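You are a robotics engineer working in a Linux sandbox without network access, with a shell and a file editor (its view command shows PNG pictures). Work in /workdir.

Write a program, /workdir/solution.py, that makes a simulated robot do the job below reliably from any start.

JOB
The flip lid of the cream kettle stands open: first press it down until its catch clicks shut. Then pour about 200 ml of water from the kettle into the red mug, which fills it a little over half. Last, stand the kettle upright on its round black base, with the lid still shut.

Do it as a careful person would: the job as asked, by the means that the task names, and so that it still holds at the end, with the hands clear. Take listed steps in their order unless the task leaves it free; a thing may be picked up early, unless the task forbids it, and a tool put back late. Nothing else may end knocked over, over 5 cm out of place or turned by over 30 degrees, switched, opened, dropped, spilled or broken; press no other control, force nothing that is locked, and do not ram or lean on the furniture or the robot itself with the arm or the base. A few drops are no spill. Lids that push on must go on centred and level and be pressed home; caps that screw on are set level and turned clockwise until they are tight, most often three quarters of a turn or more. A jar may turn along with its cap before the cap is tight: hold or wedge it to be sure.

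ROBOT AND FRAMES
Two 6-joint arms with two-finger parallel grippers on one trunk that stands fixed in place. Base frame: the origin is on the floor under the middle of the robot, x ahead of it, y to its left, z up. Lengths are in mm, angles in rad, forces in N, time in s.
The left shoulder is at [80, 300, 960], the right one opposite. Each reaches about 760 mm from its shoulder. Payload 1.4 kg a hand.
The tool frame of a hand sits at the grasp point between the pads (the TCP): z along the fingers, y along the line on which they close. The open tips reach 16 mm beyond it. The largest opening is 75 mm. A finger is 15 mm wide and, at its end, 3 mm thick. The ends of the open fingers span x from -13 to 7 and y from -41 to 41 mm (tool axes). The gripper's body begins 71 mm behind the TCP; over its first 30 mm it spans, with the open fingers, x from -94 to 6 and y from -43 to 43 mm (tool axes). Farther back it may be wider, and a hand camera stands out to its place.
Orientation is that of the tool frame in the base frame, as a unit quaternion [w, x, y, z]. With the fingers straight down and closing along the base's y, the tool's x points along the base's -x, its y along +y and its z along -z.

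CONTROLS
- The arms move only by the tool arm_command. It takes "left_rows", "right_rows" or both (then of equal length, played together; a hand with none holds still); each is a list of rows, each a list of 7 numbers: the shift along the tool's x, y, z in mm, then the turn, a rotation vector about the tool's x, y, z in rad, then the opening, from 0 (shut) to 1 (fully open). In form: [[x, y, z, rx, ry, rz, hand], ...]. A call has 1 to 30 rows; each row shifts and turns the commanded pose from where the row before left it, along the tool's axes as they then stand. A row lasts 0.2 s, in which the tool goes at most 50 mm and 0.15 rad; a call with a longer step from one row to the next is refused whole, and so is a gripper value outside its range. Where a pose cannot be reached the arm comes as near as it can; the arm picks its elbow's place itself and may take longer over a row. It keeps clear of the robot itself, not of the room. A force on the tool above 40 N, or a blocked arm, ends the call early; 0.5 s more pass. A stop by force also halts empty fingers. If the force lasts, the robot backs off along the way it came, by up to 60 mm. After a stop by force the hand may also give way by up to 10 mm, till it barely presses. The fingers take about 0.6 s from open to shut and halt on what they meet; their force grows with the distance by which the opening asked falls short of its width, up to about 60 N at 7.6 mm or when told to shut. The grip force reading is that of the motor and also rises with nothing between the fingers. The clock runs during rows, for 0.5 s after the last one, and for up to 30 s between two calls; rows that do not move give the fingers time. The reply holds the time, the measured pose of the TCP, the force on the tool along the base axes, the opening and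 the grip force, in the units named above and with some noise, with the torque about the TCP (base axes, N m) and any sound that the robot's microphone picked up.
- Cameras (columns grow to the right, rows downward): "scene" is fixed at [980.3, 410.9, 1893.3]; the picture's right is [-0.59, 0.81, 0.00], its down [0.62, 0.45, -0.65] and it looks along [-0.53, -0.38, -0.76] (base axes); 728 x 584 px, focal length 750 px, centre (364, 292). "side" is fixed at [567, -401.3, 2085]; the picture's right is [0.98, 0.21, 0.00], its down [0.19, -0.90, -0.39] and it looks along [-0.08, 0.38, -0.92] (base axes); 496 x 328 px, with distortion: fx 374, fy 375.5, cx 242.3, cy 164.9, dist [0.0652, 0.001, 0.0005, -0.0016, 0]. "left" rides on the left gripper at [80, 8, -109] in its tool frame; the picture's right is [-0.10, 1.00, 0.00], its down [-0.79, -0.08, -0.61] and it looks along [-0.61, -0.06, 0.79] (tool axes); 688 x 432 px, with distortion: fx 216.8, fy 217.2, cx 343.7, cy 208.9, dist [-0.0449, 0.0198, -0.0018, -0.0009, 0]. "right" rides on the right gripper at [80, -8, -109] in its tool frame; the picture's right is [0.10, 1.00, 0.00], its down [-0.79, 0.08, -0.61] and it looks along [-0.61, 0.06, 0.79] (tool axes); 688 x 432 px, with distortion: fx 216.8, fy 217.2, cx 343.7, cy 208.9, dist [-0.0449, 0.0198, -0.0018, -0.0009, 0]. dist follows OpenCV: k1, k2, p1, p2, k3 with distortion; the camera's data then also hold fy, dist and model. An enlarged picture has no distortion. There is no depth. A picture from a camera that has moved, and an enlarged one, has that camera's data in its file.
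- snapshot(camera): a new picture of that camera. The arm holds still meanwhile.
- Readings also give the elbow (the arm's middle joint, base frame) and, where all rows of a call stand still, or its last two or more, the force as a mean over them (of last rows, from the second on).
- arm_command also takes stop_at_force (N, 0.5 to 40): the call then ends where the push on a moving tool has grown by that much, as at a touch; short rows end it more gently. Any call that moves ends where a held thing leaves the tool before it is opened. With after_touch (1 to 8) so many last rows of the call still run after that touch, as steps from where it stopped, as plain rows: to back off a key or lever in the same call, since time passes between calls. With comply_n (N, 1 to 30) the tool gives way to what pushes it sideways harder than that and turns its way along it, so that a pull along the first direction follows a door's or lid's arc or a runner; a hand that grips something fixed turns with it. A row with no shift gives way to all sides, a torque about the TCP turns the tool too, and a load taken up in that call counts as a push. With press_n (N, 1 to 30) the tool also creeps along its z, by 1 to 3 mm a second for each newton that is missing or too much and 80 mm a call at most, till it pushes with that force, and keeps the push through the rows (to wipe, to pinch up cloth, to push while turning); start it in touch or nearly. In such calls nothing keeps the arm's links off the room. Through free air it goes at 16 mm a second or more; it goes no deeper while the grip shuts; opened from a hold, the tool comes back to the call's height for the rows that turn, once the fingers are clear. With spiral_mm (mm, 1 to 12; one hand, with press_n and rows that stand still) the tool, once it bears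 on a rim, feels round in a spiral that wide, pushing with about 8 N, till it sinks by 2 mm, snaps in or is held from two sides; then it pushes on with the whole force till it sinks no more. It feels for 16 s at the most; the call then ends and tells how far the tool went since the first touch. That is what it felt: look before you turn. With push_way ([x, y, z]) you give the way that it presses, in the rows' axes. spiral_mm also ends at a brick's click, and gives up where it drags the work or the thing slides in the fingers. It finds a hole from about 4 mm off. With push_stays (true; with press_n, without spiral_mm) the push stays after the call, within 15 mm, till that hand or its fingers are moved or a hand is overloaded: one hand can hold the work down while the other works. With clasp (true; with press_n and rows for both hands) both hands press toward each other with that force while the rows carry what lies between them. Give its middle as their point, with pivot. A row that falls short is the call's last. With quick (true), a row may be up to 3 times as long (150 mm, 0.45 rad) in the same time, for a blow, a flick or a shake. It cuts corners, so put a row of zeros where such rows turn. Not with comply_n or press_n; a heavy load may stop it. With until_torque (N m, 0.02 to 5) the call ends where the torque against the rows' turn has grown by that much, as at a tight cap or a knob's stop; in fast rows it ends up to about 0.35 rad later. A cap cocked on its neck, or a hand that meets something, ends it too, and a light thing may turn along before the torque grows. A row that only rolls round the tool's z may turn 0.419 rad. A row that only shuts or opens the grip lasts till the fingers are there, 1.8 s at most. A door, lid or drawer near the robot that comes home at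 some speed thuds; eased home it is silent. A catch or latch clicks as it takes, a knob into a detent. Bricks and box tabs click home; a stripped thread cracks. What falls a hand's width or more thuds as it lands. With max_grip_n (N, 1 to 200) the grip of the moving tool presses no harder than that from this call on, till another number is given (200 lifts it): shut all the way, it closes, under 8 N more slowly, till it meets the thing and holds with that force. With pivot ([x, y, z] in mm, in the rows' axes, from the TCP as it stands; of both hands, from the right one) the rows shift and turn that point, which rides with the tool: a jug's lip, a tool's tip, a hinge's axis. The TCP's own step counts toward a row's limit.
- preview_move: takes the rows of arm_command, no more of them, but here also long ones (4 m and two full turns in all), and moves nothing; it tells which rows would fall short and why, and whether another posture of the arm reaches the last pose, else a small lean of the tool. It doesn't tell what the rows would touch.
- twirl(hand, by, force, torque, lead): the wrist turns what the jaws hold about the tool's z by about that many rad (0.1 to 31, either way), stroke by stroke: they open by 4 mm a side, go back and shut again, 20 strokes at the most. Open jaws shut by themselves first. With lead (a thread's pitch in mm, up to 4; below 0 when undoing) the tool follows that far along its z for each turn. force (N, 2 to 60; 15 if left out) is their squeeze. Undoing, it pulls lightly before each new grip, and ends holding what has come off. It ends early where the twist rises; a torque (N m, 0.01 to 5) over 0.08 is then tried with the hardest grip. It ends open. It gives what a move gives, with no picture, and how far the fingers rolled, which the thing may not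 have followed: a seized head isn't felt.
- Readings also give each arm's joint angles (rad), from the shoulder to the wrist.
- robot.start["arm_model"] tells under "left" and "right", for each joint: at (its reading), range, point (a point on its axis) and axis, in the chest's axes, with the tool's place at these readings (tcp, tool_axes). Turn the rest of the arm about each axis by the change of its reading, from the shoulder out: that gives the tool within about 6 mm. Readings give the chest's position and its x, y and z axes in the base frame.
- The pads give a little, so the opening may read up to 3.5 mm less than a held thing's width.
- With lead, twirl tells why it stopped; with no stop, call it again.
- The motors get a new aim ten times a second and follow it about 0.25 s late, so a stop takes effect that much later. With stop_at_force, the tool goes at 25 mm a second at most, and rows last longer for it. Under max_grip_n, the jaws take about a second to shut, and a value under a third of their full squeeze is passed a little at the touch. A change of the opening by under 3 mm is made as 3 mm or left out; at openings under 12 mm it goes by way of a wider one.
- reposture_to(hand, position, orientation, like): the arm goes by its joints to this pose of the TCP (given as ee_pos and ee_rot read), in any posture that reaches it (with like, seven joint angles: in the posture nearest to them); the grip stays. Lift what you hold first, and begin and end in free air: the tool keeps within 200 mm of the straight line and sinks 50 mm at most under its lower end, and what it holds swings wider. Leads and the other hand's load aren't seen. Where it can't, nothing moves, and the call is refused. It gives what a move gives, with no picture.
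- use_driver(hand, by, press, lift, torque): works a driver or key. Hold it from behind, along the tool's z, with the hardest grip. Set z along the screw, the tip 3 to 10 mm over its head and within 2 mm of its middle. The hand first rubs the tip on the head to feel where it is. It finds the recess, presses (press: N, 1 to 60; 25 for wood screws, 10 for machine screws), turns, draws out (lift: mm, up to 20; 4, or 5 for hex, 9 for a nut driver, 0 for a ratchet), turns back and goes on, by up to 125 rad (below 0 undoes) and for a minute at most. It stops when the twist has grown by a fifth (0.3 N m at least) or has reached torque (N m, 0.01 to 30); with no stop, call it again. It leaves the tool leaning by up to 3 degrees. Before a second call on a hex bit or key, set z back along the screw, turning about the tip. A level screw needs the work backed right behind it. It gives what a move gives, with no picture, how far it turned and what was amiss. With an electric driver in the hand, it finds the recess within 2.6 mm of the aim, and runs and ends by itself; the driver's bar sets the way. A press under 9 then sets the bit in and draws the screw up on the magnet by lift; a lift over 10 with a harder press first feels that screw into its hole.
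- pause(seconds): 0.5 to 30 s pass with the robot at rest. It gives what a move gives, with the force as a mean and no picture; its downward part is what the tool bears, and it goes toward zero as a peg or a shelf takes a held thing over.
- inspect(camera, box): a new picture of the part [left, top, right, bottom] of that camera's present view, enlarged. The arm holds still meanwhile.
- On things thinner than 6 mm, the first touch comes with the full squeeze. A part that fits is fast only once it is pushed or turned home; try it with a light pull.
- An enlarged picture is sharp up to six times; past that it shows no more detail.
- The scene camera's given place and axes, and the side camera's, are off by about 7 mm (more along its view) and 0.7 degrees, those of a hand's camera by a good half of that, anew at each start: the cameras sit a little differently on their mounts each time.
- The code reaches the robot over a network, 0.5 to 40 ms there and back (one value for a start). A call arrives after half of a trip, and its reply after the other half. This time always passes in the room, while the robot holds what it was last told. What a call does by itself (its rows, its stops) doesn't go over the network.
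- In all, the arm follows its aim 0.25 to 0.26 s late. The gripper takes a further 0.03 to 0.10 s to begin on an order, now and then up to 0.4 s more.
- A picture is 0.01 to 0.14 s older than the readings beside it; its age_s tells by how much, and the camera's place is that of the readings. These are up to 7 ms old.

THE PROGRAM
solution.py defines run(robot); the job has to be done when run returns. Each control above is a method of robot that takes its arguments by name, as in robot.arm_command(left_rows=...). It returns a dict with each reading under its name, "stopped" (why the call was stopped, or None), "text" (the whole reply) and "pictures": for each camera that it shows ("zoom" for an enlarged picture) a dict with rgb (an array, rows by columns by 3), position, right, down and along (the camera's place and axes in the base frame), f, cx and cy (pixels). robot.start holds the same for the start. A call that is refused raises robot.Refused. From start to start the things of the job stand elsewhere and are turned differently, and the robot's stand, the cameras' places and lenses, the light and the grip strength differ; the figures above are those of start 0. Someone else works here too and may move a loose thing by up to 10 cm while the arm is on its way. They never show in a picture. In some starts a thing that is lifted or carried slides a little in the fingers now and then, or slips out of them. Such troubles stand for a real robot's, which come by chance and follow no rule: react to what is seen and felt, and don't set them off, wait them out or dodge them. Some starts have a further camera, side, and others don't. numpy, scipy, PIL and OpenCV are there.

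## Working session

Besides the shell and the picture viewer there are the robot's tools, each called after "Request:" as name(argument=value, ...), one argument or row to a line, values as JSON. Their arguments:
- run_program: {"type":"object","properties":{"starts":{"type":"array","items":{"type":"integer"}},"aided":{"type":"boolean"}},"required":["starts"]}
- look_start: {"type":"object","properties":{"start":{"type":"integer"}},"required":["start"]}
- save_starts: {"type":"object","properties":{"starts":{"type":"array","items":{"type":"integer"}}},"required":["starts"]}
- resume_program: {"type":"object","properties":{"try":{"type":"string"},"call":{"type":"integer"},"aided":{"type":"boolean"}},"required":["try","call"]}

Start 0 reads:
clock: 0.0
left_ee_pos: [306.0, 300.0, 1033.0]
left_ee_rot: [0.001, 0.005, 1.0, 0.003]
left_ft_force: [-0.2, -0.2, -0.2]
left_moment: [-0.02, -0.02, 0.02]
left_grip_width: 74.9
left_grasp_force: 0.0
left_joint angles: [0.003, 0.086, 0.0, 1.525, 1.529, 1.576, -0.005]
left_elbow: [102.1, 300.0, 1223.0]
right_ee_pos: [237.4, -461.4, 1033.9]
right_ee_rot: [0.001, 0.002, 1.0, 0.001]
right_ft_force: [-0.4, 0.8, -0.4]
right_moment: [0.02, -0.04, 0.02]
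right_grip_width: 74.9
right_grasp_force: 0.1
right_joint angles: [-0.632, 0.026, 0.0, 1.585, 1.531, 1.569, -0.628]
right_elbow: [82.1, -316.1, 1224.0]
chest position: [0.2, -0.2, 960.1]
chest axes: [[1.0, 0.0, 0.0], [0.0, 1.0, 0.0], [0.0, 0.0, 1.0]]
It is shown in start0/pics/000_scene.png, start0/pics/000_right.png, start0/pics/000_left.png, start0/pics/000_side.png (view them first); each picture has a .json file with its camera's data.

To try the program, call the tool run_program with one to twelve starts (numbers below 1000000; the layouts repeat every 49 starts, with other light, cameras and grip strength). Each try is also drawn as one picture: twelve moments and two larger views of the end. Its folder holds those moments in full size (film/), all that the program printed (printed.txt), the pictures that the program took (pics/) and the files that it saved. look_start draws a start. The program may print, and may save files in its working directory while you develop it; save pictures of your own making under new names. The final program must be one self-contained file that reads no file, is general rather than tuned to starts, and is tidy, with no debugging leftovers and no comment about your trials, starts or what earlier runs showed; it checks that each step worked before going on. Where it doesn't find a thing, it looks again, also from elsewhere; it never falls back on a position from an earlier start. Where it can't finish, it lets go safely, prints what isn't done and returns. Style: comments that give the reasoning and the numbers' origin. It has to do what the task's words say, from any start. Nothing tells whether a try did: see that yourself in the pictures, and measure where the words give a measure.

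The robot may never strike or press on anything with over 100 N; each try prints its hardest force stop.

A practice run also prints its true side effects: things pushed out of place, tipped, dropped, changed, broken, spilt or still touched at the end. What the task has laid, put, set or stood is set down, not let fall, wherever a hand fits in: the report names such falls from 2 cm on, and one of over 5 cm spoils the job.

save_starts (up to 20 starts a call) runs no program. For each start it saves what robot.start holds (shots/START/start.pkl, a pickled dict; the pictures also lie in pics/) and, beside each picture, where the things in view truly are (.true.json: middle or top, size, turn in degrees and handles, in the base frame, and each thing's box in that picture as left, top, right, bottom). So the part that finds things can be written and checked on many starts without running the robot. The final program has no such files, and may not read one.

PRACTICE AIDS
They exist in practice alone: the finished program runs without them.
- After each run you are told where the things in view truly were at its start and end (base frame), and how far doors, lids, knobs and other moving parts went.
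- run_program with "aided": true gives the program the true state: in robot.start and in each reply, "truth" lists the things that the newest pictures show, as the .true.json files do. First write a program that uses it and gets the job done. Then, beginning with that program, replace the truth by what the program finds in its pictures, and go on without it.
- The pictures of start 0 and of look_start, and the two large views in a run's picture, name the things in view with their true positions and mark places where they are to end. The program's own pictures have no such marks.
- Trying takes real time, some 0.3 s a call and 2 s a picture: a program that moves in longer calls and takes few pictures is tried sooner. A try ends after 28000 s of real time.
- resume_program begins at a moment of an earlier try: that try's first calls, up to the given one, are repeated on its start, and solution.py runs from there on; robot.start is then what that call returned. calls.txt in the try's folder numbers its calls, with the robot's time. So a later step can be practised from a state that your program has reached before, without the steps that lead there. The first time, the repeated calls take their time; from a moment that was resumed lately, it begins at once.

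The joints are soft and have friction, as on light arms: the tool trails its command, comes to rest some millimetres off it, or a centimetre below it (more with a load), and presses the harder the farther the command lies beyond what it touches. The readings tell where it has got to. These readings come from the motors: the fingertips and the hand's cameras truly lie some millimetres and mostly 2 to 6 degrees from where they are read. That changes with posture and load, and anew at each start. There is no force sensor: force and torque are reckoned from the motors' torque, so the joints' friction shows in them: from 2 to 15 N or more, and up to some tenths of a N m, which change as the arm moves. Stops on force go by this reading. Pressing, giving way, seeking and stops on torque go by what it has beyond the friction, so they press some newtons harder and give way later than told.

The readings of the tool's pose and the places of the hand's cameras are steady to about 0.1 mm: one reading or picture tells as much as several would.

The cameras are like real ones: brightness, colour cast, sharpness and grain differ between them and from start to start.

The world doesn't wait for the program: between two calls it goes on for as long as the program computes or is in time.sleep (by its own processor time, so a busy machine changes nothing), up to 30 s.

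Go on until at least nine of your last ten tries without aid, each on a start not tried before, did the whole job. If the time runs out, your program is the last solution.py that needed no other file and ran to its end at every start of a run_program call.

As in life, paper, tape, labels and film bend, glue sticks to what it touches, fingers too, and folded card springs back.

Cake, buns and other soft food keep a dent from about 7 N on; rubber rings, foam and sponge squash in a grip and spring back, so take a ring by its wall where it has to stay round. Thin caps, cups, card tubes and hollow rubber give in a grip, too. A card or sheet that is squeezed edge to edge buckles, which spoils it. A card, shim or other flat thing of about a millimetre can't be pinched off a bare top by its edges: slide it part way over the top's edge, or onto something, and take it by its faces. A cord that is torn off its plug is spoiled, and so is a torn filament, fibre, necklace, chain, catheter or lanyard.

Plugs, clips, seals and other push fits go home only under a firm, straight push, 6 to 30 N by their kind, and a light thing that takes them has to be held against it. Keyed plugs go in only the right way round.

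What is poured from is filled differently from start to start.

```bash
cd /workdir; ls -laR . | head -50; cat start0/pics/*.json; nproc; free -g; python3 -c "import cv2, scipy, numpy; print(cv2.__version__, scipy.__version__, numpy.__version__)"; pip list 2>/dev/null
```

```text
.:
total 16
drwxr-xr-x  4 agent agent 4096 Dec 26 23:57 .
drwxr-xr-x 22 root  root  4096 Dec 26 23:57 ..
drwxr-xr-x  2 agent agent 4096 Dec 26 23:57 pics
drwxr-xr-x  3 agent agent 4096 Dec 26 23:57 start0

./pics:
total 8
drwxr-xr-x 2 agent agent 4096 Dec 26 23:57 .
drwxr-xr-x 4 agent agent 4096 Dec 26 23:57 ..

./start0:
total 12
drwxr-xr-x 3 agent agent 4096 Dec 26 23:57 .
drwxr-xr-x 4 agent agent 4096 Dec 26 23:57 ..
drwxr-xr-x 2 agent agent 4096 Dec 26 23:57 pics

./start0/pics:
total 1676
drwxr-xr-x 2 agent agent   4096 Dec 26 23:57 .
drwxr-xr-x 3 agent agent   4096 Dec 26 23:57 ..
-rw-r--r-- 1 agent agent    276 Jan  1  1970 000_left.json
-rw-r--r-- 1 agent agent 411688 Jan  1  1970 000_left.png
-rw-r--r-- 1 agent agent    276 Jan  1  1970 000_right.json
-rw-r--r-- 1 agent agent 405932 Jan  1  1970 000_right.png
-rw-r--r-- 1 agent agent    196 Jan  1  1970 000_scene.json
-rw-r--r-- 1 agent agent 620489 Jan  1  1970 000_scene.png
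-rw-r--r-- 1 agent agent    272 Jan  1  1970 000_side.json
-rw-r--r-- 1 agent agent 245278 Jan  1  1970 000_side.png
{"position": [225.9, 307.5, 1142.3], "right": [0.1089, 0.994, 0.0057], "down": [0.7855, -0.0895, 0.6123], "along": [0.6092, -0.0622, -0.7905], "f": 216.8, "cx": 343.7, "cy": 208.9, "fy": 217.2, "dist": [-0.0449, 0.0198, -0.0018, -0.0009, 0], "model": "radial", "age_s": 0.042}{"position": [157.5, -470.2, 1142.4], "right": [-0.0919, 0.9957, 0.0018], "down": [0.7864, 0.0715, 0.6136], "along": [0.6109, 0.0578, -0.7896], "f": 216.8, "cx": 343.7, "cy": 208.9, "fy": 217.2, "dist": [-0.0449, 0.0198, -0.0018, -0.0009, 0], "model": "radial", "age_s": 0.05}{"position": [980.3, 410.9, 1893.3], "right": [-0.5854, 0.8108, 0.0], "down": [0.6174, 0.4457, -0.6482], "along": [-0.5255, -0.3795, -0.7615], "f": 749.8, "cx": 364.0, "cy": 292.0, "age_s": 0.073}{"position": [567.0, -401.3, 2085.0], "right": [0.9786, 0.2056, 0.0], "down": [0.1896, -0.9023, -0.3872], "along": [-0.0796, 0.3789, -0.922], "f": 374.0, "cx": 242.3, "cy": 164.9, "fy": 375.5, "dist": [0.0652, 0.001, 0.0005, -0.0016, 0], "model": "radial", "age_s": 0.101}2
               total        used        free      shared  buff/cache   available
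Mem:               3           0           3           0           0           3
Swap:              0           0           0
4.12.0 1.16.1 2.3.5
```

View /workdir/start0/pics/000_scene.png

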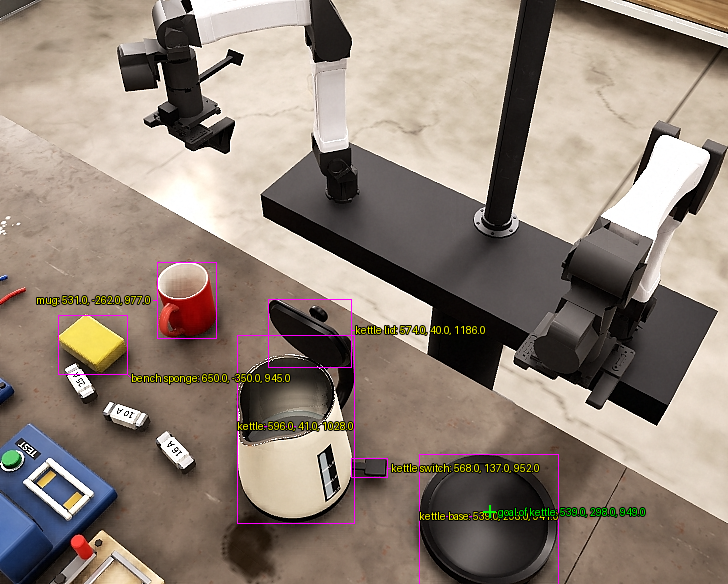

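View /workdir/start0/pics/000_right.png

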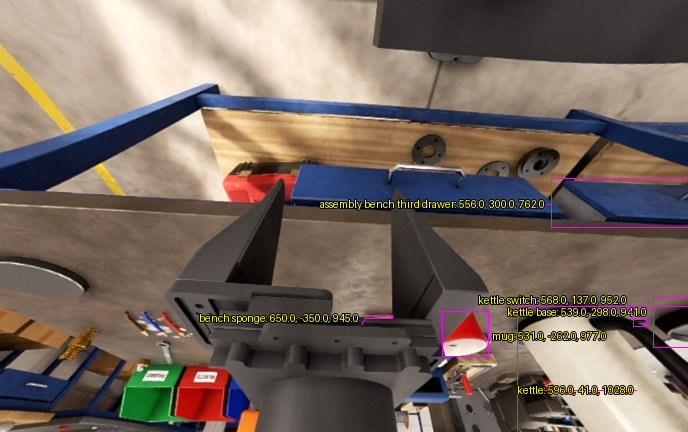

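View /workdir/start0/pics/000_left.png

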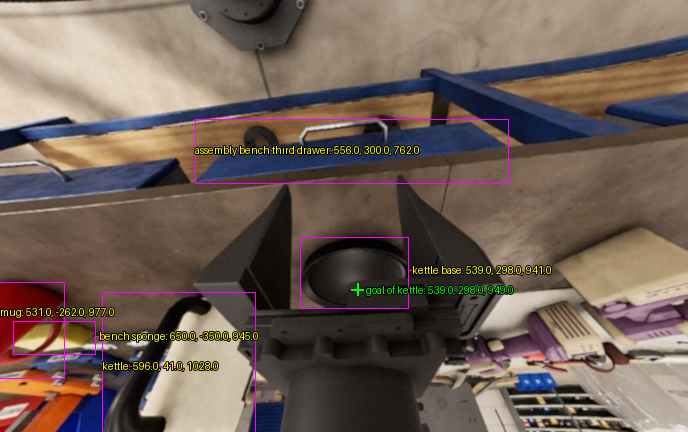

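View /workdir/start0/pics/000_side.png

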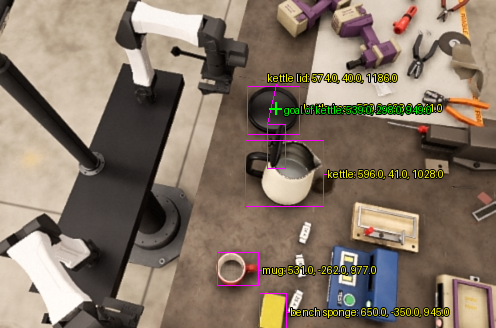

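Request:
save_starts(
  starts=[0,1,2,3,4,5,6,7,8,9,10,11,12,13,14,15,16,17,18,19],
)

```text
shots/0: start.pkl, pics/000_scene.true.json, pics/000_right.true.json, pics/000_left.true.json, pics/000_side.true.json
shots/1: start.pkl, pics/000_scene.true.json, pics/000_right.true.json, pics/000_left.true.json, pics/000_side.true.json
shots/2: start.pkl, pics/000_scene.true.json, pics/000_right.true.json, pics/000_left.true.json, pics/000_side.true.json
shots/3: start.pkl, pics/000_scene.true.json, pics/000_right.true.json, pics/000_left.true.json, pics/000_side.true.json
shots/4: start.pkl, pics/000_scene.true.json, pics/000_right.true.json, pics/000_left.true.json, pics/000_side.true.json
shots/5: start.pkl, pics/000_scene.true.json, pics/000_right.true.json, pics/000_left.true.json, pics/000_side.true.json
shots/6: start.pkl, pics/000_scene.true.json, pics/000_right.true.json, pics/000_left.true.json, pics/000_side.true.json
shots/7: start.pkl, pics/000_scene.true.json, pics/000_right.true.json, pics/000_left.true.json, pics/000_side.true.json
shots/8: start.pkl, pics/000_scene.true.json, pics/000_right.true.json, pics/000_left.true.json, pics/000_side.true.json
shots/9: start.pkl, pics/000_scene.true.json, pics/000_right.true.json, pics/000_left.true.json, pics/000_side.true.json
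shots/10: start.pkl, pics/000_scene.true.json, pics/000_right.true.json, pics/000_left.true.json, pics/000_side.true.json
shots/11: start.pkl, pics/000_scene.true.json, pics/000_right.true.json, pics/000_left.true.json, pics/000_side.true.json
shots/12: start.pkl, pics/000_scene.true.json, pics/000_right.true.json, pics/000_left.true.json, pics/000_side.true.json
shots/13: start.pkl, pics/000_scene.true.json, pics/000_right.true.json, pics/000_left.true.json, pics/000_side.true.json
shots/14: start.pkl, pics/000_scene.true.json, pics/000_right.true.json, pics/000_left.true.json, pics/000_side.true.json
shots/15: start.pkl, pics/000_scene.true.json, pics/000_right.true.json, pics/000_left.true.json, pics/000_side.true.json
shots/16: start.pkl, pics/000_scene.true.json, pics/000_right.true.json, pics/000_left.true.json, pics/000_side.true.json
shots/17: start.pkl, pics/000_scene.true.json, pics/000_right.true.json, pics/000_left.true.json, pics/000_side.true.json
shots/18: start.pkl, pics/000_scene.true.json, pics/000_right.true.json, pics/000_left.true.json, pics/000_side.true.json
shots/19: start.pkl, pics/000_scene.true.json, pics/000_right.true.json, pics/000_left.true.json, pics/000_side.true.json
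```

```bash
cd /workdir; ls -R shots | head -30; cat shots/0/pics/*scene.true.json
```

```text
shots:
0
1
10
11
12
13
14
15
16
17
18
19
2
3
4
5
6
7
8
9

shots/0:
pics
start.pkl

shots/0/pics:
000_left.json
000_left.png
000_left.true.json
{"time_s": 0.0, "things": [{"name": "kettle lid", "centre": [574.0, 40.0, 1186.0], "handles": [[553.0, 39.0, 1206.0]], "moves": "turns", "axis": [0.03, -1.0, 0.0], "pivot": [566.0, 40.0, 1129.0], "now": 81.8, "shut_open": [0.0, 82.0], "box": [268, 299, 351, 367]}, {"name": "kettle", "centre": [596.0, 41.0, 1028.0], "size": [219.0, 156.0, 196.0], "yaw": -178.0, "tilt": 0, "foot_top_z": [930.0, 1126.0], "handles": [[502.0, 38.0, 1043.0]], "box": [237, 335, 354, 523]}, {"name": "mug", "centre": [531.0, -262.0, 977.0], "size": [116.0, 78.0, 95.0], "yaw": 15.0, "tilt": 0, "foot_top_z": [930.0, 1025.0], "handles": [[583.0, -249.0, 985.0]], "box": [157, 262, 216, 338]}, {"name": "kettle base", "centre": [539.0, 298.0, 941.0], "size": [179.0, 179.0, 23.0], "yaw": 163.0, "tilt": 0, "foot_top_z": [930.0, 953.0], "box": [419, 454, 558, 584]}, {"name": "kettle switch", "centre": [568.0, 137.0, 952.0], "handles": [[566.0, 141.0, 956.0]], "moves": "turns", "axis": [-0.85, -0.53, 0.0], "pivot": [589.0, 103.0, 952.0], "now": 0.0, "shut_open": [0.0, 14.0], "box": [351, 458, 387, 477]}, {"name": "assembly bench third drawer", "centre": [556.0, 300.0, 762.0], "handles": [[339.0, 300.0, 782.0]], "moves": "slides", "axis": [-1.0, 0.0, 0.0], "now": 0.0, "shut_open": [0.0, 379.0]}, {"name": "bench sponge", "centre": [650.0, -350.0, 945.0], "corners": [[679.0, -393.0, 947.0], [679.0, -307.0, 947.0], [621.0, -307.0, 947.0], [621.0, -393.0, 947.0]], "top_z": 960.0, "box": [58, 315, 127, 374]}]}
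```

Request:
save_starts(
  starts=[20,21,22,23,24,25,26,27,28,29,30,31,32,33,34,35,36,37,38],
)

```text
shots/20: start.pkl, pics/000_scene.true.json, pics/000_right.true.json, pics/000_left.true.json, pics/000_side.true.json
shots/21: start.pkl, pics/000_scene.true.json, pics/000_right.true.json, pics/000_left.true.json, pics/000_side.true.json
shots/22: start.pkl, pics/000_scene.true.json, pics/000_right.true.json, pics/000_left.true.json, pics/000_side.true.json
shots/23: start.pkl, pics/000_scene.true.json, pics/000_right.true.json, pics/000_left.true.json, pics/000_side.true.json
shots/24: start.pkl, pics/000_scene.true.json, pics/000_right.true.json, pics/000_left.true.json, pics/000_side.true.json
shots/25: start.pkl, pics/000_scene.true.json, pics/000_right.true.json, pics/000_left.true.json, pics/000_side.true.json
shots/26: start.pkl, pics/000_scene.true.json, pics/000_right.true.json, pics/000_left.true.json, pics/000_side.true.json
shots/27: start.pkl, pics/000_scene.true.json, pics/000_right.true.json, pics/000_left.true.json, pics/000_side.true.json
shots/28: start.pkl, pics/000_scene.true.json, pics/000_right.true.json, pics/000_left.true.json, pics/000_side.true.json
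shots/29: start.pkl, pics/000_scene.true.json, pics/000_right.true.json, pics/000_left.true.json, pics/000_side.true.json
shots/30: start.pkl, pics/000_scene.true.json, pics/000_right.true.json, pics/000_left.true.json, pics/000_side.true.json
shots/31: start.pkl, pics/000_scene.true.json, pics/000_right.true.json, pics/000_left.true.json, pics/000_side.true.json
shots/32: start.pkl, pics/000_scene.true.json, pics/000_right.true.json, pics/000_left.true.json, pics/000_side.true.json
shots/33: start.pkl, pics/000_scene.true.json, pics/000_right.true.json, pics/000_left.true.json, pics/000_side.true.json
shots/34: start.pkl, pics/000_scene.true.json, pics/000_right.true.json, pics/000_left.true.json, pics/000_side.true.json
shots/35: start.pkl, pics/000_scene.true.json, pics/000_right.true.json, pics/000_left.true.json, pics/000_side.true.json
shots/36: start.pkl, pics/000_scene.true.json, pics/000_right.true.json, pics/000_left.true.json, pics/000_side.true.json
shots/37: start.pkl, pics/000_scene.true.json, pics/000_right.true.json, pics/000_left.true.json, pics/000_side.true.json
shots/38: start.pkl, pics/000_scene.true.json, pics/000_right.true.json, pics/000_left.true.json, pics/000_side.true.json
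```

```bash
cd /workdir; cat > summ.py <<'E'
import json,pickle,glob,os,sys,numpy as np
for s in sorted(int(os.path.basename(d)) for d in glob.glob('shots/*')):
    st=pickle.load(open(f'shots/{s}/start.pkl','rb'))
    th={}
    for f in sorted(glob.glob(f'shots/{s}/pics/*.true.json')):
        for t in json.load(open(f))['things']: th.setdefault(t['name'],t)
    k=th['kettle'];m=th['mug'];b=th['kettle base'];l=th['kettle lid']
    print(s,list(st['pictures']),'K',k['centre'],k['size'],k['yaw'],k['foot_top_z'],k['handles'],'M',m['centre'],m['size'],m['yaw'],'B',b['centre'],b['size'],'L',l['pivot'],l['now'],l['shut_open'])
    print('     ',[n for n in th if n not in('kettle','mug','kettle base','kettle lid','kettle switch')], st['pictures']['scene']['position'],st['pictures']['scene']['rgb'].shape,st['pictures']['scene']['f'],st['chest position'] if 'chest position' in st else None)
E
python3 summ.py; python3 -c "
import pickle
st=pickle.load(open('shots/0/start.pkl','rb'))
for k,v in st.items():
    if k!='pictures': print(k,':',v)
print({k:(v if k!='rgb' else v.shape) for k,v in st['pictures']['left'].items()})
"
```

```text
0 ['scene', 'right', 'left', 'side'] K [596.0, 41.0, 1028.0] [219.0, 156.0, 196.0] -178.0 [930.0, 1126.0] [[502.0, 38.0, 1043.0]] M [531.0, -262.0, 977.0] [116.0, 78.0, 95.0] 15.0 B [539.0, 298.0, 941.0] [179.0, 179.0, 23.0] L [566.0, 40.0, 1129.0] 81.8 [0.0, 82.0]
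      ['assembly bench third drawer', 'bench sponge'] [ 980.3  410.9 1893.3] (584, 728, 3) 749.8 [0.2, -0.2, 960.1]
1 ['scene', 'right', 'left', 'side'] K [527.0, -103.0, 1028.0] [219.0, 156.0, 196.0] 164.0 [930.0, 1126.0] [[437.0, -77.0, 1043.0]] M [600.0, -304.0, 977.0] [116.0, 78.0, 95.0] 138.0 B [549.0, 141.0, 941.0] [179.0, 179.0, 23.0] L [498.0, -95.0, 1129.0] 81.8 [0.0, 82.0]
      ['battery pack', 'cordless drill pack right latch', 'assembly bench third drawer', 'assembly bench fourth drawer', 'bench sponge'] [1001.  -161.2 1925.6] (584, 728, 3) 687.7 [-0.0, 0.0, 960.1]
2 ['scene', 'right', 'left', 'side'] K [473.0, -63.0, 1028.0] [219.0, 156.0, 196.0] -130.0 [930.0, 1126.0] [[412.0, -135.0, 1043.0]] M [470.0, -298.0, 977.0] [116.0, 78.0, 95.0] -109.0 B [519.0, 228.0, 941.0] [179.0, 179.0, 23.0] L [453.0, -86.0, 1129.0] 81.8 [0.0, 82.0]
      ['assembly bench third drawer', 'battery pack', 'cordless drill pack right latch', 'bench sponge', 'assembly bench fourth drawer'] [ 636.5  407.1 1938.9] (584, 728, 3) 651.4 [-0.0, -0.1, 960.1]
3 ['scene', 'right', 'left', 'side'] K [633.0, -61.0, 1028.0] [219.0, 156.0, 196.0] 5.0 [930.0, 1126.0] [[727.0, -54.0, 1043.0]] M [426.0, -212.0, 977.0] [116.0, 78.0, 95.0] -83.0 B [585.0, 187.0, 942.0] [179.0, 179.0, 23.0] L [663.0, -59.0, 1129.0] 81.8 [0.0, 82.0]
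      ['battery pack', 'assembly bench third drawer', 'cordless drill pack right latch', 'bench sponge', 'assembly bench fourth drawer'] [ 364.  -771.6 1806.1] (584, 728, 3) 802.3 [-0.2, -0.0, 960.1]
4 ['scene', 'right', 'left', 'side'] K [492.0, 2.0, 1028.0] [219.0, 156.0, 196.0] -171.0 [930.0, 1126.0] [[400.0, -13.0, 1043.0]] M [549.0, -230.0, 977.0] [116.0, 78.0, 95.0] 164.0 B [724.0, 254.0, 941.0] [179.0, 179.0, 23.0] L [462.0, -3.0, 1129.0] 81.8 [0.0, 82.0]
      ['assembly bench third drawer', 'bench sponge', 'assembly bench fourth drawer'] [ 859.1  439.  1965. ] (584, 728, 3) 608.5 [0.1, 0.1, 959.8]
5 ['scene', 'right', 'left', 'side'] K [494.0, -183.0, 1028.0] [219.0, 156.0, 196.0] -11.0 [930.0, 1126.0] [[586.0, -200.0, 1043.0]] M [500.0, -433.0, 977.0] [116.0, 78.0, 95.0] -130.0 B [522.0, 167.0, 942.0] [179.0, 179.0, 23.0] L [523.0, -188.0, 1129.0] 81.8 [0.0, 82.0]
      ['battery pack', 'cordless drill pack right latch', 'assembly bench third drawer', 'bench sponge', 'assembly bench fourth drawer', 'cartridge fuse', 'cordless drill'] [  823.8 -1439.8  2092.4] (584, 728, 3) 802.3 [0.1, -0.1, 960.0]
6 ['scene', 'right', 'left', 'side'] K [485.0, -146.0, 1028.0] [219.0, 156.0, 196.0] 160.0 [930.0, 1126.0] [[398.0, -114.0, 1043.0]] M [546.0, -336.0, 977.0] [116.0, 78.0, 95.0] 74.0 B [476.0, 108.0, 941.0] [179.0, 179.0, 23.0] L [457.0, -136.0, 1129.0] 81.8 [0.0, 82.0]
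      ['battery pack', 'cordless drill pack right latch', 'assembly bench third drawer', 'assembly bench fourth drawer', 'bench sponge'] [ 920.8 -484.7 1818.3] (584, 728, 3) 604.1 [-0.1, 0.1, 960.1]
7 ['scene', 'right', 'left', 'side'] K [502.0, -63.0, 1028.0] [219.0, 156.0, 196.0] 169.0 [930.0, 1126.0] [[410.0, -45.0, 1043.0]] M [503.0, -257.0, 977.0] [116.0, 78.0, 95.0] 168.0 B [569.0, 153.0, 941.0] [179.0, 179.0, 23.0] L [473.0, -57.0, 1129.0] 81.8 [0.0, 82.0]
      ['cordless drill pack right latch', 'assembly bench third drawer', 'battery pack', 'bench sponge', 'assembly bench fourth drawer', 'cartridge fuse'] [1120.5  231.8 2202.9] (584, 728, 3) 802.3 [0.1, -0.0, 960.1]
8 ['scene', 'right', 'left', 'side'] K [501.0, -109.0, 1028.0] [219.0, 156.0, 196.0] -1.0 [930.0, 1126.0] [[595.0, -111.0, 1043.0]] M [403.0, -272.0, 977.0] [116.0, 78.0, 95.0] 87.0 B [693.0, 108.0, 942.0] [179.0, 179.0, 23.0] L [531.0, -110.0, 1129.0] 81.8 [0.0, 82.0]
      ['battery pack', 'cordless drill pack right latch', 'assembly bench third drawer', 'assembly bench fourth drawer', 'bench sponge'] [ -56.1 -441.3 1864.6] (584, 728, 3) 563.7 [0.1, 0.2, 959.9]
9 ['scene', 'right', 'left', 'side'] K [532.0, -47.0, 1028.0] [219.0, 156.0, 196.0] -168.0 [930.0, 1126.0] [[441.0, -67.0, 1043.0]] M [544.0, -243.0, 977.0] [116.0, 78.0, 95.0] 71.0 B [463.0, 225.0, 941.0] [179.0, 179.0, 23.0] L [503.0, -54.0, 1129.0] 81.8 [0.0, 82.0]
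      ['cordless drill pack right latch', 'assembly bench third drawer', 'battery pack', 'bench sponge', 'assembly bench fourth drawer', 'cartridge fuse'] [1029.8  -19.  1899.6] (584, 728, 3) 802.3 [-0.0, -0.2, 959.8]
10 ['scene', 'right', 'left', 'side'] K [682.0, -24.0, 1028.0] [219.0, 156.0, 196.0] -92.0 [930.0, 1126.0] [[679.0, -118.0, 1043.0]] M [509.0, -310.0, 977.0] [116.0, 78.0, 95.0] -60.0 B [459.0, 179.0, 941.0] [179.0, 179.0, 23.0] L [681.0, -54.0, 1129.0] 81.8 [0.0, 82.0]
      ['battery pack', 'assembly bench third drawer', 'cordless drill pack right latch', 'bench sponge', 'assembly bench fourth drawer'] [1037.5  382.9 1788.5] (584, 728, 3) 802.3 [0.0, 0.1, 960.0]
11 ['scene', 'right', 'left', 'side'] K [604.0, 33.0, 1028.0] [219.0, 156.0, 196.0] 151.0 [930.0, 1126.0] [[522.0, 79.0, 1043.0]] M [586.0, -296.0, 977.0] [116.0, 78.0, 95.0] -121.0 B [562.0, 294.0, 941.0] [179.0, 179.0, 23.0] L [577.0, 48.0, 1129.0] 81.8 [0.0, 82.0]
      ['brass elbow', 'brass nipple', 'assembly bench fourth drawer', 'assembly bench third drawer', 'bench sponge'] [1047.6  173.5 1917.5] (584, 728, 3) 738.2 [0.1, 0.1, 960.0]
12 ['scene', 'right', 'left', 'side'] K [649.0, -114.0, 1028.0] [219.0, 156.0, 196.0] -7.0 [930.0, 1126.0] [[742.0, -125.0, 1043.0]] M [566.0, -324.0, 977.0] [116.0, 78.0, 95.0] -157.0 B [487.0, 112.0, 941.0] [179.0, 179.0, 23.0] L [679.0, -117.0, 1129.0] 81.8 [0.0, 82.0]
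      ['battery pack', 'cordless drill pack right latch', 'assembly bench third drawer', 'assembly bench fourth drawer', 'bench sponge'] [ -73.6 -703.4 2168.2] (584, 728, 3) 762.3 [0.1, 0.1, 960.1]
13 ['scene', 'right', 'left', 'side'] K [471.0, -24.0, 1028.0] [219.0, 156.0, 196.0] 111.0 [930.0, 1126.0] [[438.0, 64.0, 1043.0]] M [561.0, -258.0, 977.0] [116.0, 78.0, 95.0] -78.0 B [529.0, 272.0, 941.0] [179.0, 179.0, 23.0] L [460.0, 5.0, 1129.0] 81.8 [0.0, 82.0]
      ['assembly bench third drawer', 'cordless drill pack right latch', 'battery pack', 'bench sponge', 'assembly bench fourth drawer'] [ 565.1 -686.9 1865.1] (584, 728, 3) 689.9 [0.1, -0.0, 959.8]
14 ['scene', 'right', 'left', 'side'] K [609.0, 41.0, 1028.0] [219.0, 156.0, 196.0] -172.0 [930.0, 1126.0] [[516.0, 29.0, 1043.0]] M [571.0, -242.0, 977.0] [116.0, 78.0, 95.0] -6.0 B [665.0, 300.0, 941.0] [179.0, 179.0, 23.0] L [579.0, 37.0, 1129.0] 81.8 [0.0, 82.0]
      ['brass nipple', 'assembly bench third drawer', 'assembly bench fourth drawer'] [1168.4  178.3 1890.6] (584, 728, 3) 666.7 [-0.1, 0.1, 960.1]
15 ['scene', 'right', 'left', 'side'] K [586.0, 32.0, 1028.0] [219.0, 156.0, 196.0] -156.0 [930.0, 1126.0] [[501.0, -5.0, 1043.0]] M [577.0, -163.0, 977.0] [116.0, 78.0, 95.0] 154.0 B [643.0, 278.0, 941.0] [179.0, 179.0, 23.0] L [559.0, 20.0, 1129.0] 81.8 [0.0, 82.0]
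      ['brass elbow', 'brass nipple', 'assembly bench third drawer', 'assembly bench fourth drawer'] [1209.5  366.3 1719. ] (584, 728, 3) 661.5 [-0.0, -0.1, 959.9]
16 ['scene', 'right', 'left', 'side'] K [546.0, -20.0, 1028.0] [219.0, 156.0, 196.0] 97.0 [930.0, 1126.0] [[536.0, 73.0, 1043.0]] M [422.0, -266.0, 977.0] [116.0, 78.0, 95.0] -48.0 B [509.0, 269.0, 941.0] [179.0, 179.0, 23.0] L [543.0, 10.0, 1129.0] 81.8 [0.0, 82.0]
      ['assembly bench third drawer', 'cordless drill pack right latch', 'battery pack', 'bench sponge', 'assembly bench fourth drawer'] [ 862.2 -387.4 1965.9] (584, 728, 3) 786.2 [-0.0, 0.1, 960.1]
17 ['scene', 'right', 'left', 'side'] K [467.0, -33.0, 1028.0] [219.0, 156.0, 196.0] -78.0 [930.0, 1126.0] [[486.0, -124.0, 1043.0]] M [524.0, -279.0, 977.0] [116.0, 78.0, 95.0] 144.0 B [533.0, 265.0, 941.0] [179.0, 179.0, 23.0] L [473.0, -62.0, 1129.0] 81.8 [0.0, 82.0]
      ['assembly bench third drawer', 'bench sponge', 'assembly bench fourth drawer'] [ 849.4  568.9 1750.3] (584, 728, 3) 619.0 [-0.0, 0.2, 960.0]
18 ['scene', 'right', 'left', 'side'] K [486.0, -68.0, 1028.0] [219.0, 156.0, 196.0] -177.0 [930.0, 1126.0] [[392.0, -72.0, 1043.0]] M [416.0, -252.0, 977.0] [116.0, 78.0, 95.0] -89.0 B [539.0, 217.0, 941.0] [179.0, 179.0, 23.0] L [456.0, -69.0, 1129.0] 81.8 [0.0, 82.0]
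      ['battery pack', 'assembly bench third drawer', 'cordless drill pack right latch', 'bench sponge', 'assembly bench fourth drawer'] [ 997.9 -225.4 1899.2] (584, 728, 3) 755.8 [0.1, -0.2, 960.1]
19 ['scene', 'right', 'left', 'side'] K [531.0, -17.0, 1028.0] [219.0, 156.0, 196.0] -178.0 [930.0, 1126.0] [[437.0, -19.0, 1043.0]] M [456.0, -195.0, 977.0] [116.0, 78.0, 95.0] 15.0 B [417.0, 212.0, 941.0] [179.0, 179.0, 23.0] L [501.0, -18.0, 1129.0] 81.8 [0.0, 82.0]
      ['assembly bench third drawer', 'bench sponge', 'cordless drill pack right latch', 'assembly bench fourth drawer', 'battery pack', 'cartridge fuse', 'link wire'] [ 993.8 -281.2 1873.7] (584, 728, 3) 802.3 [0.1, 0.1, 960.2]
20 ['scene', 'right', 'left', 'side'] K [452.0, -53.0, 1028.0] [219.0, 156.0, 196.0] -88.0 [930.0, 1126.0] [[454.0, -147.0, 1043.0]] M [463.0, -271.0, 977.0] [116.0, 78.0, 95.0] -77.0 B [427.0, 256.0, 941.0] [179.0, 179.0, 23.0] L [453.0, -83.0, 1129.0] 81.8 [0.0, 82.0]
      ['assembly bench third drawer', 'bench sponge', 'cordless drill pack right latch', 'assembly bench fourth drawer', 'battery pack', 'cartridge fuse', 'link wire'] [ 887.9  343.5 1850.3] (584, 728, 3) 704.3 [0.1, -0.1, 960.1]
21 ['scene', 'right', 'left', 'side'] K [599.0, -38.0, 1028.0] [219.0, 156.0, 196.0] -9.0 [930.0, 1126.0] [[692.0, -52.0, 1043.0]] M [476.0, -328.0, 977.0] [116.0, 78.0, 95.0] -25.0 B [567.0, 213.0, 941.0] [179.0, 179.0, 23.0] L [629.0, -42.0, 1129.0] 81.8 [0.0, 82.0]
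      ['assembly bench third drawer', 'battery pack', 'cordless drill pack right latch', 'bench sponge', 'assembly bench fourth drawer'] [ 337.3  530.7 1906.5] (584, 728, 3) 621.4 [0.1, -0.0, 960.1]
22 ['scene', 'right', 'left', 'side'] K [533.0, -34.0, 1028.0] [219.0, 156.0, 196.0] 177.0 [930.0, 1126.0] [[439.0, -29.0, 1043.0]] M [550.0, -272.0, 977.0] [116.0, 78.0, 95.0] -37.0 B [518.0, 192.0, 941.0] [179.0, 179.0, 23.0] L [503.0, -33.0, 1129.0] 81.8 [0.0, 82.0]
      ['brass nipple', 'brass elbow', 'M12 x 50 hex bolt', 'assembly bench third drawer', 'assembly bench fourth drawer', 'combination spanner', 'battery pack', 'bench sponge', 'cordless drill pack right latch'] [1008.3 -113.5 1843.5] (584, 728, 3) 698.6 [0.1, -0.1, 960.0]
23 ['scene', 'right', 'left', 'side'] K [619.0, -70.0, 1028.0] [219.0, 156.0, 196.0] -7.0 [930.0, 1126.0] [[712.0, -81.0, 1043.0]] M [574.0, -354.0, 977.0] [116.0, 78.0, 95.0] 3.0 B [561.0, 184.0, 941.0] [179.0, 179.0, 23.0] L [649.0, -73.0, 1129.0] 81.8 [0.0, 82.0]
      ['assembly bench third drawer', 'battery pack', 'cordless drill pack right latch', 'bench sponge', 'assembly bench fourth drawer'] [ -31.2 -612.1 2248.8] (584, 728, 3) 759.5 [0.1, -0.0, 960.1]
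24 ['scene', 'right', 'left', 'side'] K [467.0, -97.0, 1028.0] [219.0, 156.0, 196.0] 39.0 [930.0, 1126.0] [[540.0, -39.0, 1043.0]] M [503.0, -327.0, 977.0] [116.0, 78.0, 95.0] -153.0 B [493.0, 167.0, 941.0] [179.0, 179.0, 23.0] L [491.0, -78.0, 1129.0] 81.8 [0.0, 82.0]
      ['battery pack', 'assembly bench third drawer', 'cordless drill pack right latch', 'bench sponge', 'assembly bench fourth drawer'] [ 197.2 -668.8 1841.4] (584, 728, 3) 759.4 [-0.1, 0.2, 959.8]
25 ['scene', 'right', 'left', 'side'] K [576.0, 17.0, 1028.0] [219.0, 156.0, 196.0] 67.0 [930.0, 1126.0] [[614.0, 103.0, 1043.0]] M [581.0, -281.0, 977.0] [116.0, 78.0, 95.0] -91.0 B [590.0, 297.0, 941.0] [179.0, 179.0, 23.0] L [588.0, 44.0, 1129.0] 81.8 [0.0, 82.0]
      ['brass nipple', 'assembly bench third drawer', 'assembly bench fourth drawer'] [ 818.7 -719.4 2151.7] (584, 728, 3) 802.3 [-0.1, -0.0, 960.0]
26 ['scene', 'right', 'left', 'side'] K [502.0, -83.0, 1028.0] [219.0, 156.0, 196.0] 174.0 [930.0, 1126.0] [[409.0, -74.0, 1043.0]] M [532.0, -370.0, 977.0] [116.0, 78.0, 95.0] -128.0 B [582.0, 169.0, 941.0] [179.0, 179.0, 23.0] L [472.0, -80.0, 1129.0] 81.8 [0.0, 82.0]
      ['battery pack', 'assembly bench third drawer', 'cordless drill pack right latch', 'bench sponge', 'assembly bench fourth drawer'] [1117.5 -154.2 1819.1] (584, 728, 3) 667.4 [-0.0, 0.0, 960.0]
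27 ['scene', 'right', 'left', 'side'] K [559.0, -103.0, 1028.0] [219.0, 156.0, 196.0] 8.0 [930.0, 1126.0] [[652.0, -90.0, 1043.0]] M [606.0, -272.0, 977.0] [116.0, 78.0, 95.0] 99.0 B [556.0, 198.0, 941.0] [179.0, 179.0, 23.0] L [589.0, -99.0, 1129.0] 81.8 [0.0, 82.0]
      ['battery pack', 'cordless drill pack right latch', 'bench sponge', 'assembly bench fourth drawer'] [-105.4 -428.  1889.9] (584, 728, 3) 576.8 [0.1, 0.2, 960.1]
28 ['scene', 'right', 'left', 'side'] K [556.0, -70.0, 1028.0] [219.0, 156.0, 196.0] -13.0 [930.0, 1126.0] [[647.0, -90.0, 1043.0]] M [606.0, -309.0, 977.0] [116.0, 78.0, 95.0] -154.0 B [535.0, 197.0, 941.0] [179.0, 179.0, 23.0] L [585.0, -76.0, 1129.0] 81.8 [0.0, 82.0]
      ['battery pack', 'assembly bench third drawer', 'cordless drill pack right latch', 'bench sponge', 'assembly bench fourth drawer'] [ 320.2  443.7 1946.1] (584, 728, 3) 625.7 [-0.0, -0.1, 959.9]
29 ['scene', 'right', 'left', 'side'] K [567.0, -58.0, 1028.0] [219.0, 156.0, 196.0] -92.0 [930.0, 1126.0] [[565.0, -152.0, 1043.0]] M [413.0, -183.0, 977.0] [116.0, 78.0, 95.0] -72.0 B [586.0, 215.0, 941.0] [179.0, 179.0, 23.0] L [566.0, -88.0, 1129.0] 81.8 [0.0, 82.0]
      ['assembly bench third drawer', 'cordless drill pack right latch', 'battery pack', 'bench sponge', 'assembly bench fourth drawer'] [ 622.   560.6 1844.4] (584, 728, 3) 614.9 [0.0, -0.0, 959.9]
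30 ['scene', 'right', 'left', 'side'] K [644.0, -114.0, 1028.0] [219.0, 156.0, 196.0] 13.0 [930.0, 1126.0] [[735.0, -94.0, 1043.0]] M [499.0, -381.0, 977.0] [116.0, 78.0, 95.0] 50.0 B [681.0, 106.0, 942.0] [179.0, 179.0, 23.0] L [673.0, -108.0, 1129.0] 81.8 [0.0, 82.0]
      ['battery pack', 'cordless drill pack right latch', 'assembly bench third drawer', 'assembly bench fourth drawer', 'bench sponge'] [ 520.6 -621.7 1958.1] (584, 728, 3) 686.9 [0.1, 0.0, 960.1]
31 ['scene', 'right', 'left', 'side'] K [441.0, -79.0, 1028.0] [219.0, 156.0, 196.0] 88.0 [930.0, 1126.0] [[445.0, 15.0, 1043.0]] M [387.0, -310.0, 977.0] [116.0, 78.0, 95.0] 103.0 B [639.0, 104.0, 942.0] [179.0, 179.0, 23.0] L [443.0, -49.0, 1129.0] 81.8 [0.0, 82.0]
      ['battery pack', 'cordless drill pack right latch', 'assembly bench third drawer', 'bench sponge', 'assembly bench fourth drawer', 'cartridge fuse', 'cordless drill'] [ 789.8 -747.2 1737.5] (584, 728, 3) 721.6 [0.0, 0.1, 960.1]
32 ['scene', 'right', 'left', 'side'] K [561.0, -15.0, 1028.0] [219.0, 156.0, 196.0] -171.0 [930.0, 1126.0] [[469.0, -30.0, 1043.0]] M [453.0, -216.0, 977.0] [116.0, 78.0, 95.0] 2.0 B [546.0, 244.0, 941.0] [179.0, 179.0, 23.0] L [531.0, -20.0, 1129.0] 81.8 [0.0, 82.0]
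      ['assembly bench third drawer', 'cordless drill pack right latch', 'battery pack', 'bench sponge', 'assembly bench fourth drawer'] [1407.4  156.  2029.6] (584, 728, 3) 802.3 [-0.1, 0.2, 960.1]
33 ['scene', 'right', 'left', 'side'] K [559.0, -61.0, 1028.0] [219.0, 156.0, 196.0] -93.0 [930.0, 1126.0] [[554.0, -155.0, 1043.0]] M [472.0, -257.0, 977.0] [116.0, 78.0, 95.0] 45.0 B [512.0, 200.0, 941.0] [179.0, 179.0, 23.0] L [557.0, -91.0, 1129.0] 81.8 [0.0, 82.0]
      ['assembly bench third drawer', 'battery pack', 'cordless drill pack right latch', 'bench sponge', 'assembly bench fourth drawer'] [ 527.6  654.4 2234.4] (584, 728, 3) 802.3 [-0.1, 0.1, 959.9]
34 ['scene', 'right', 'left', 'side'] K [582.0, 38.0, 1028.0] [219.0, 156.0, 196.0] -96.0 [930.0, 1126.0] [[571.0, -55.0, 1043.0]] M [538.0, -232.0, 977.0] [116.0, 78.0, 95.0] -162.0 B [545.0, 323.0, 941.0] [179.0, 179.0, 23.0] L [578.0, 8.0, 1129.0] 81.8 [0.0, 82.0]
      ['assembly bench third drawer', 'bench sponge'] [ 774.7  540.2 1908. ] (584, 728, 3) 663.5 [-0.2, -0.1, 959.9]
35 ['scene', 'right', 'left', 'side'] K [536.0, -26.0, 1028.0] [219.0, 156.0, 196.0] -95.0 [930.0, 1126.0] [[527.0, -119.0, 1043.0]] M [415.0, -244.0, 977.0] [116.0, 78.0, 95.0] 157.0 B [512.0, 244.0, 941.0] [179.0, 179.0, 23.0] L [533.0, -56.0, 1129.0] 81.8 [0.0, 82.0]
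      ['assembly bench third drawer', 'bench sponge', 'cordless drill pack right latch', 'assembly bench fourth drawer', 'battery pack', 'cartridge fuse', 'link wire'] [ 666.5  562.3 1848.1] (584, 728, 3) 644.9 [-0.0, -0.3, 959.9]
36 ['scene', 'right', 'left', 'side'] K [567.0, -44.0, 1028.0] [219.0, 156.0, 196.0] 177.0 [930.0, 1126.0] [[473.0, -39.0, 1043.0]] M [455.0, -223.0, 977.0] [116.0, 78.0, 95.0] -39.0 B [559.0, 200.0, 941.0] [179.0, 179.0, 23.0] L [537.0, -42.0, 1129.0] 81.8 [0.0, 82.0]
      ['brass nipple', 'brass elbow', 'assembly bench fourth drawer', 'assembly bench third drawer', 'combination spanner', 'bench sponge'] [1071.3 -314.9 1755. ] (584, 728, 3) 790.5 [0.1, 0.2, 959.8]
37 ['scene', 'right', 'left', 'side'] K [492.0, -31.0, 1028.0] [219.0, 156.0, 196.0] 164.0 [930.0, 1126.0] [[402.0, -6.0, 1043.0]] M [518.0, -231.0, 977.0] [116.0, 78.0, 95.0] 5.0 B [513.0, 230.0, 941.0] [179.0, 179.0, 23.0] L [463.0, -23.0, 1129.0] 81.8 [0.0, 82.0]
      ['assembly bench third drawer', 'bench sponge', 'cordless drill pack right latch', 'battery pack', 'assembly bench fourth drawer', 'cartridge fuse'] [1101.4 -214.8 1794.6] (584, 728, 3) 736.2 [0.1, 0.0, 960.0]
38 ['scene', 'right', 'left', 'side'] K [478.0, -110.0, 1028.0] [219.0, 156.0, 196.0] -137.0 [930.0, 1126.0] [[409.0, -174.0, 1043.0]] M [523.0, -433.0, 977.0] [116.0, 78.0, 95.0] -171.0 B [475.0, 159.0, 941.0] [179.0, 179.0, 23.0] L [456.0, -131.0, 1129.0] 81.8 [0.0, 82.0]
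      ['battery pack', 'cordless drill pack right latch', 'assembly bench third drawer', 'assembly bench fourth drawer', 'bench sponge'] [1025.2  480.8 2129.7] (584, 728, 3) 802.3 [-0.1, 0.0, 960.0]
stopped : None
text : clock: 0.0
left_ee_pos: [306.0, 300.0, 1033.0]
left_ee_rot: [0.001, 0.005, 1.0, 0.003]
left_ft_force: [-0.2, -0.2, -0.2]
left_moment: [-0.02, -0.02, 0.02]
left_grip_width: 74.9
left_grasp_force: 0.0
left_joint angles: [0.003, 0.086, 0.0, 1.525, 1.529, 1.576, -0.005]
left_elbow: [102.1, 300.0, 1223.0]
right_ee_pos: [237.4, -461.4, 1033.9]
right_ee_rot: [0.001, 0.002, 1.0, 0.001]
right_ft_force: [-0.4, 0.8, -0.4]
right_moment: [0.02, -0.04, 0.02]
right_grip_width: 74.9
right_grasp_force: 0.1
right_joint angles: [-0.632, 0.026, 0.0, 1.585, 1.531, 1.569, -0.628]
right_elbow: [82.1, -316.1, 1224.0]
chest position: [0.2, -0.2, 960.1]
chest axes: [[1.0, 0.0, 0.0], [0.0, 1.0, 0.0], [0.0, 0.0, 1.0]]
clock : 0.0
left_ee_pos : [306.0, 300.0, 1033.0]
left_ee_rot : [0.001, 0.005, 1.0, 0.003]
left_ft_force : [-0.2, -0.2, -0.2]
left_moment : [-0.02, -0.02, 0.02]
left_grip_width : 74.9
left_grasp_force : 0.0
left_joint angles : [0.003, 0.086, 0.0, 1.525, 1.529, 1.576, -0.005]
left_elbow : [102.1, 300.0, 1223.0]
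right_ee_pos : [237.4, -461.4, 1033.9]
right_ee_rot : [0.001, 0.002, 1.0, 0.001]
right_ft_force : [-0.4, 0.8, -0.4]
right_moment : [0.02, -0.04, 0.02]
right_grip_width : 74.9
right_grasp_force : 0.1
right_joint angles : [-0.632, 0.026, 0.0, 1.585, 1.531, 1.569, -0.628]
right_elbow : [82.1, -316.1, 1224.0]
chest position : [0.2, -0.2, 960.1]
chest axes : [[1.0, 0.0, 0.0], [0.0, 1.0, 0.0], [0.0, 0.0, 1.0]]
arm_model : {'left': {'at': [0.00436, 0.08482, 0.0, 1.52559, 1.52961, 1.57621, -0.00524], 'range': [[-2.58309, 3.01942], [-1.53589, 2.05949], [0.0, 0.0], [0.03491, 3.05433], [-1.53589, 1.53589], [0.03491, 3.10669], [-2.05949, 2.05949]], 'point': [[60.0, 300.0, -40.9], [80.0, 299.9, 0.0], [80.0, 299.9, 0.0], [102.4, 299.8, 263.1], [349.6, 298.7, 313.3], [389.2, 298.6, 239.4], [349.7, 298.9, 204.0]], 'axis': [[0.0, 0.0, -1.0], [0.0043, 1.0, 0.0], [0.0, 0.0, 0.0], [0.0043, 1.0, 0.0], [0.0043, 1.0, 0.0], [1.0, -0.0043, 0.0016], [-0.0016, -0.0053, 1.0]], 'slides': [False, False, False, False, False, False, False], 'tcp': [306.0, 300.1, 72.9], 'tool_axes': [[-1.0, 0.0096, -0.0016], [0.0096, 0.9999, 0.0053], [0.0016, 0.0053, -1.0]]}, 'right': {'at': [-0.63216, 0.02531, 0.0, 1.58476, 1.5303, 1.56853, -0.62814], 'range': [[-2.58309, 3.01942], [-1.53589, 2.05949], [0.0, 0.0], [0.03491, 3.05433], [-1.53589, 1.53589], [0.03491, 3.10669], [-2.05949, 2.05949]], 'point': [[60.0, -300.0, -40.9], [76.1, -311.8, 0.0], [76.1, -311.8, 0.0], [81.5, -315.7, 263.9], [280.9, -461.8, 314.3], [312.9, -485.2, 240.3], [281.1, -461.8, 205.0]], 'axis': [[0.0, 0.0, 1.0], [0.5909, 0.8067, 0.0], [0.0, 0.0, 0.0], [0.5909, 0.8067, 0.0], [0.5909, 0.8067, 0.0], [-0.8067, 0.5909, -0.0012], [0.0023, 0.0011, -1.0]], 'slides': [False, False, False, False, False, False, False], 'tcp': [237.4, -461.5, 73.9], 'tool_axes':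 [[-1.0, 0.0041, -0.0023], [0.0041, 1.0, 0.0011], [0.0023, 0.0011, -1.0]]}}
{'position': array([ 225.9,  307.5, 1142.3]), 'right': array([0.1089, 0.994 , 0.0057]), 'down': array([ 0.7855, -0.0895,  0.6123]), 'along': array([ 0.6092, -0.0622, -0.7905]), 'f': 216.8, 'cx': 343.7, 'cy': 208.9, 'fy': 217.2, 'dist': array([-0.0449,  0.0198, -0.0018, -0.0009,  0.    ]), 'model': 'radial', 'age_s': 0.042, 'rgb': (432, 688, 3)}
```

```bash
cd /workdir; cat > mont.py <<'E'
import sys,cv2,numpy as np
def mont(files,out,cols,scale=1.0,labels=None):
    ims=[cv2.imread(f) if isinstance(f,str) else f for f in files]
    h=max(i.shape[0] for i in ims);w=max(i.shape[1] for i in ims)
    rows=(len(ims)+cols-1)//cols
    M=np.zeros((rows*h,cols*w,3),np.uint8)
    for k,i in enumerate(ims):
        i=i.copy()
        if labels: cv2.putText(i,str(labels[k]),(5,25),0,0.8,(0,255,0),2)
        M[k//cols*h:k//cols*h+i.shape[0],k%cols*w:k%cols*w+i.shape[1]]=i
    if scale!=1: M=cv2.resize(M,None,fx=scale,fy=scale,interpolation=cv2.INTER_AREA)
    cv2.imwrite(out,M)
E
mkdir -p v; python3 -c "
from mont import *
for a in range(0,36,12):
    r=list(range(a,a+12))
    mont([f'shots/{s}/pics/000_scene.png' for s in r],f'v/m{a}.png',4,0.65,r)
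"
```

```text
(no output)
```

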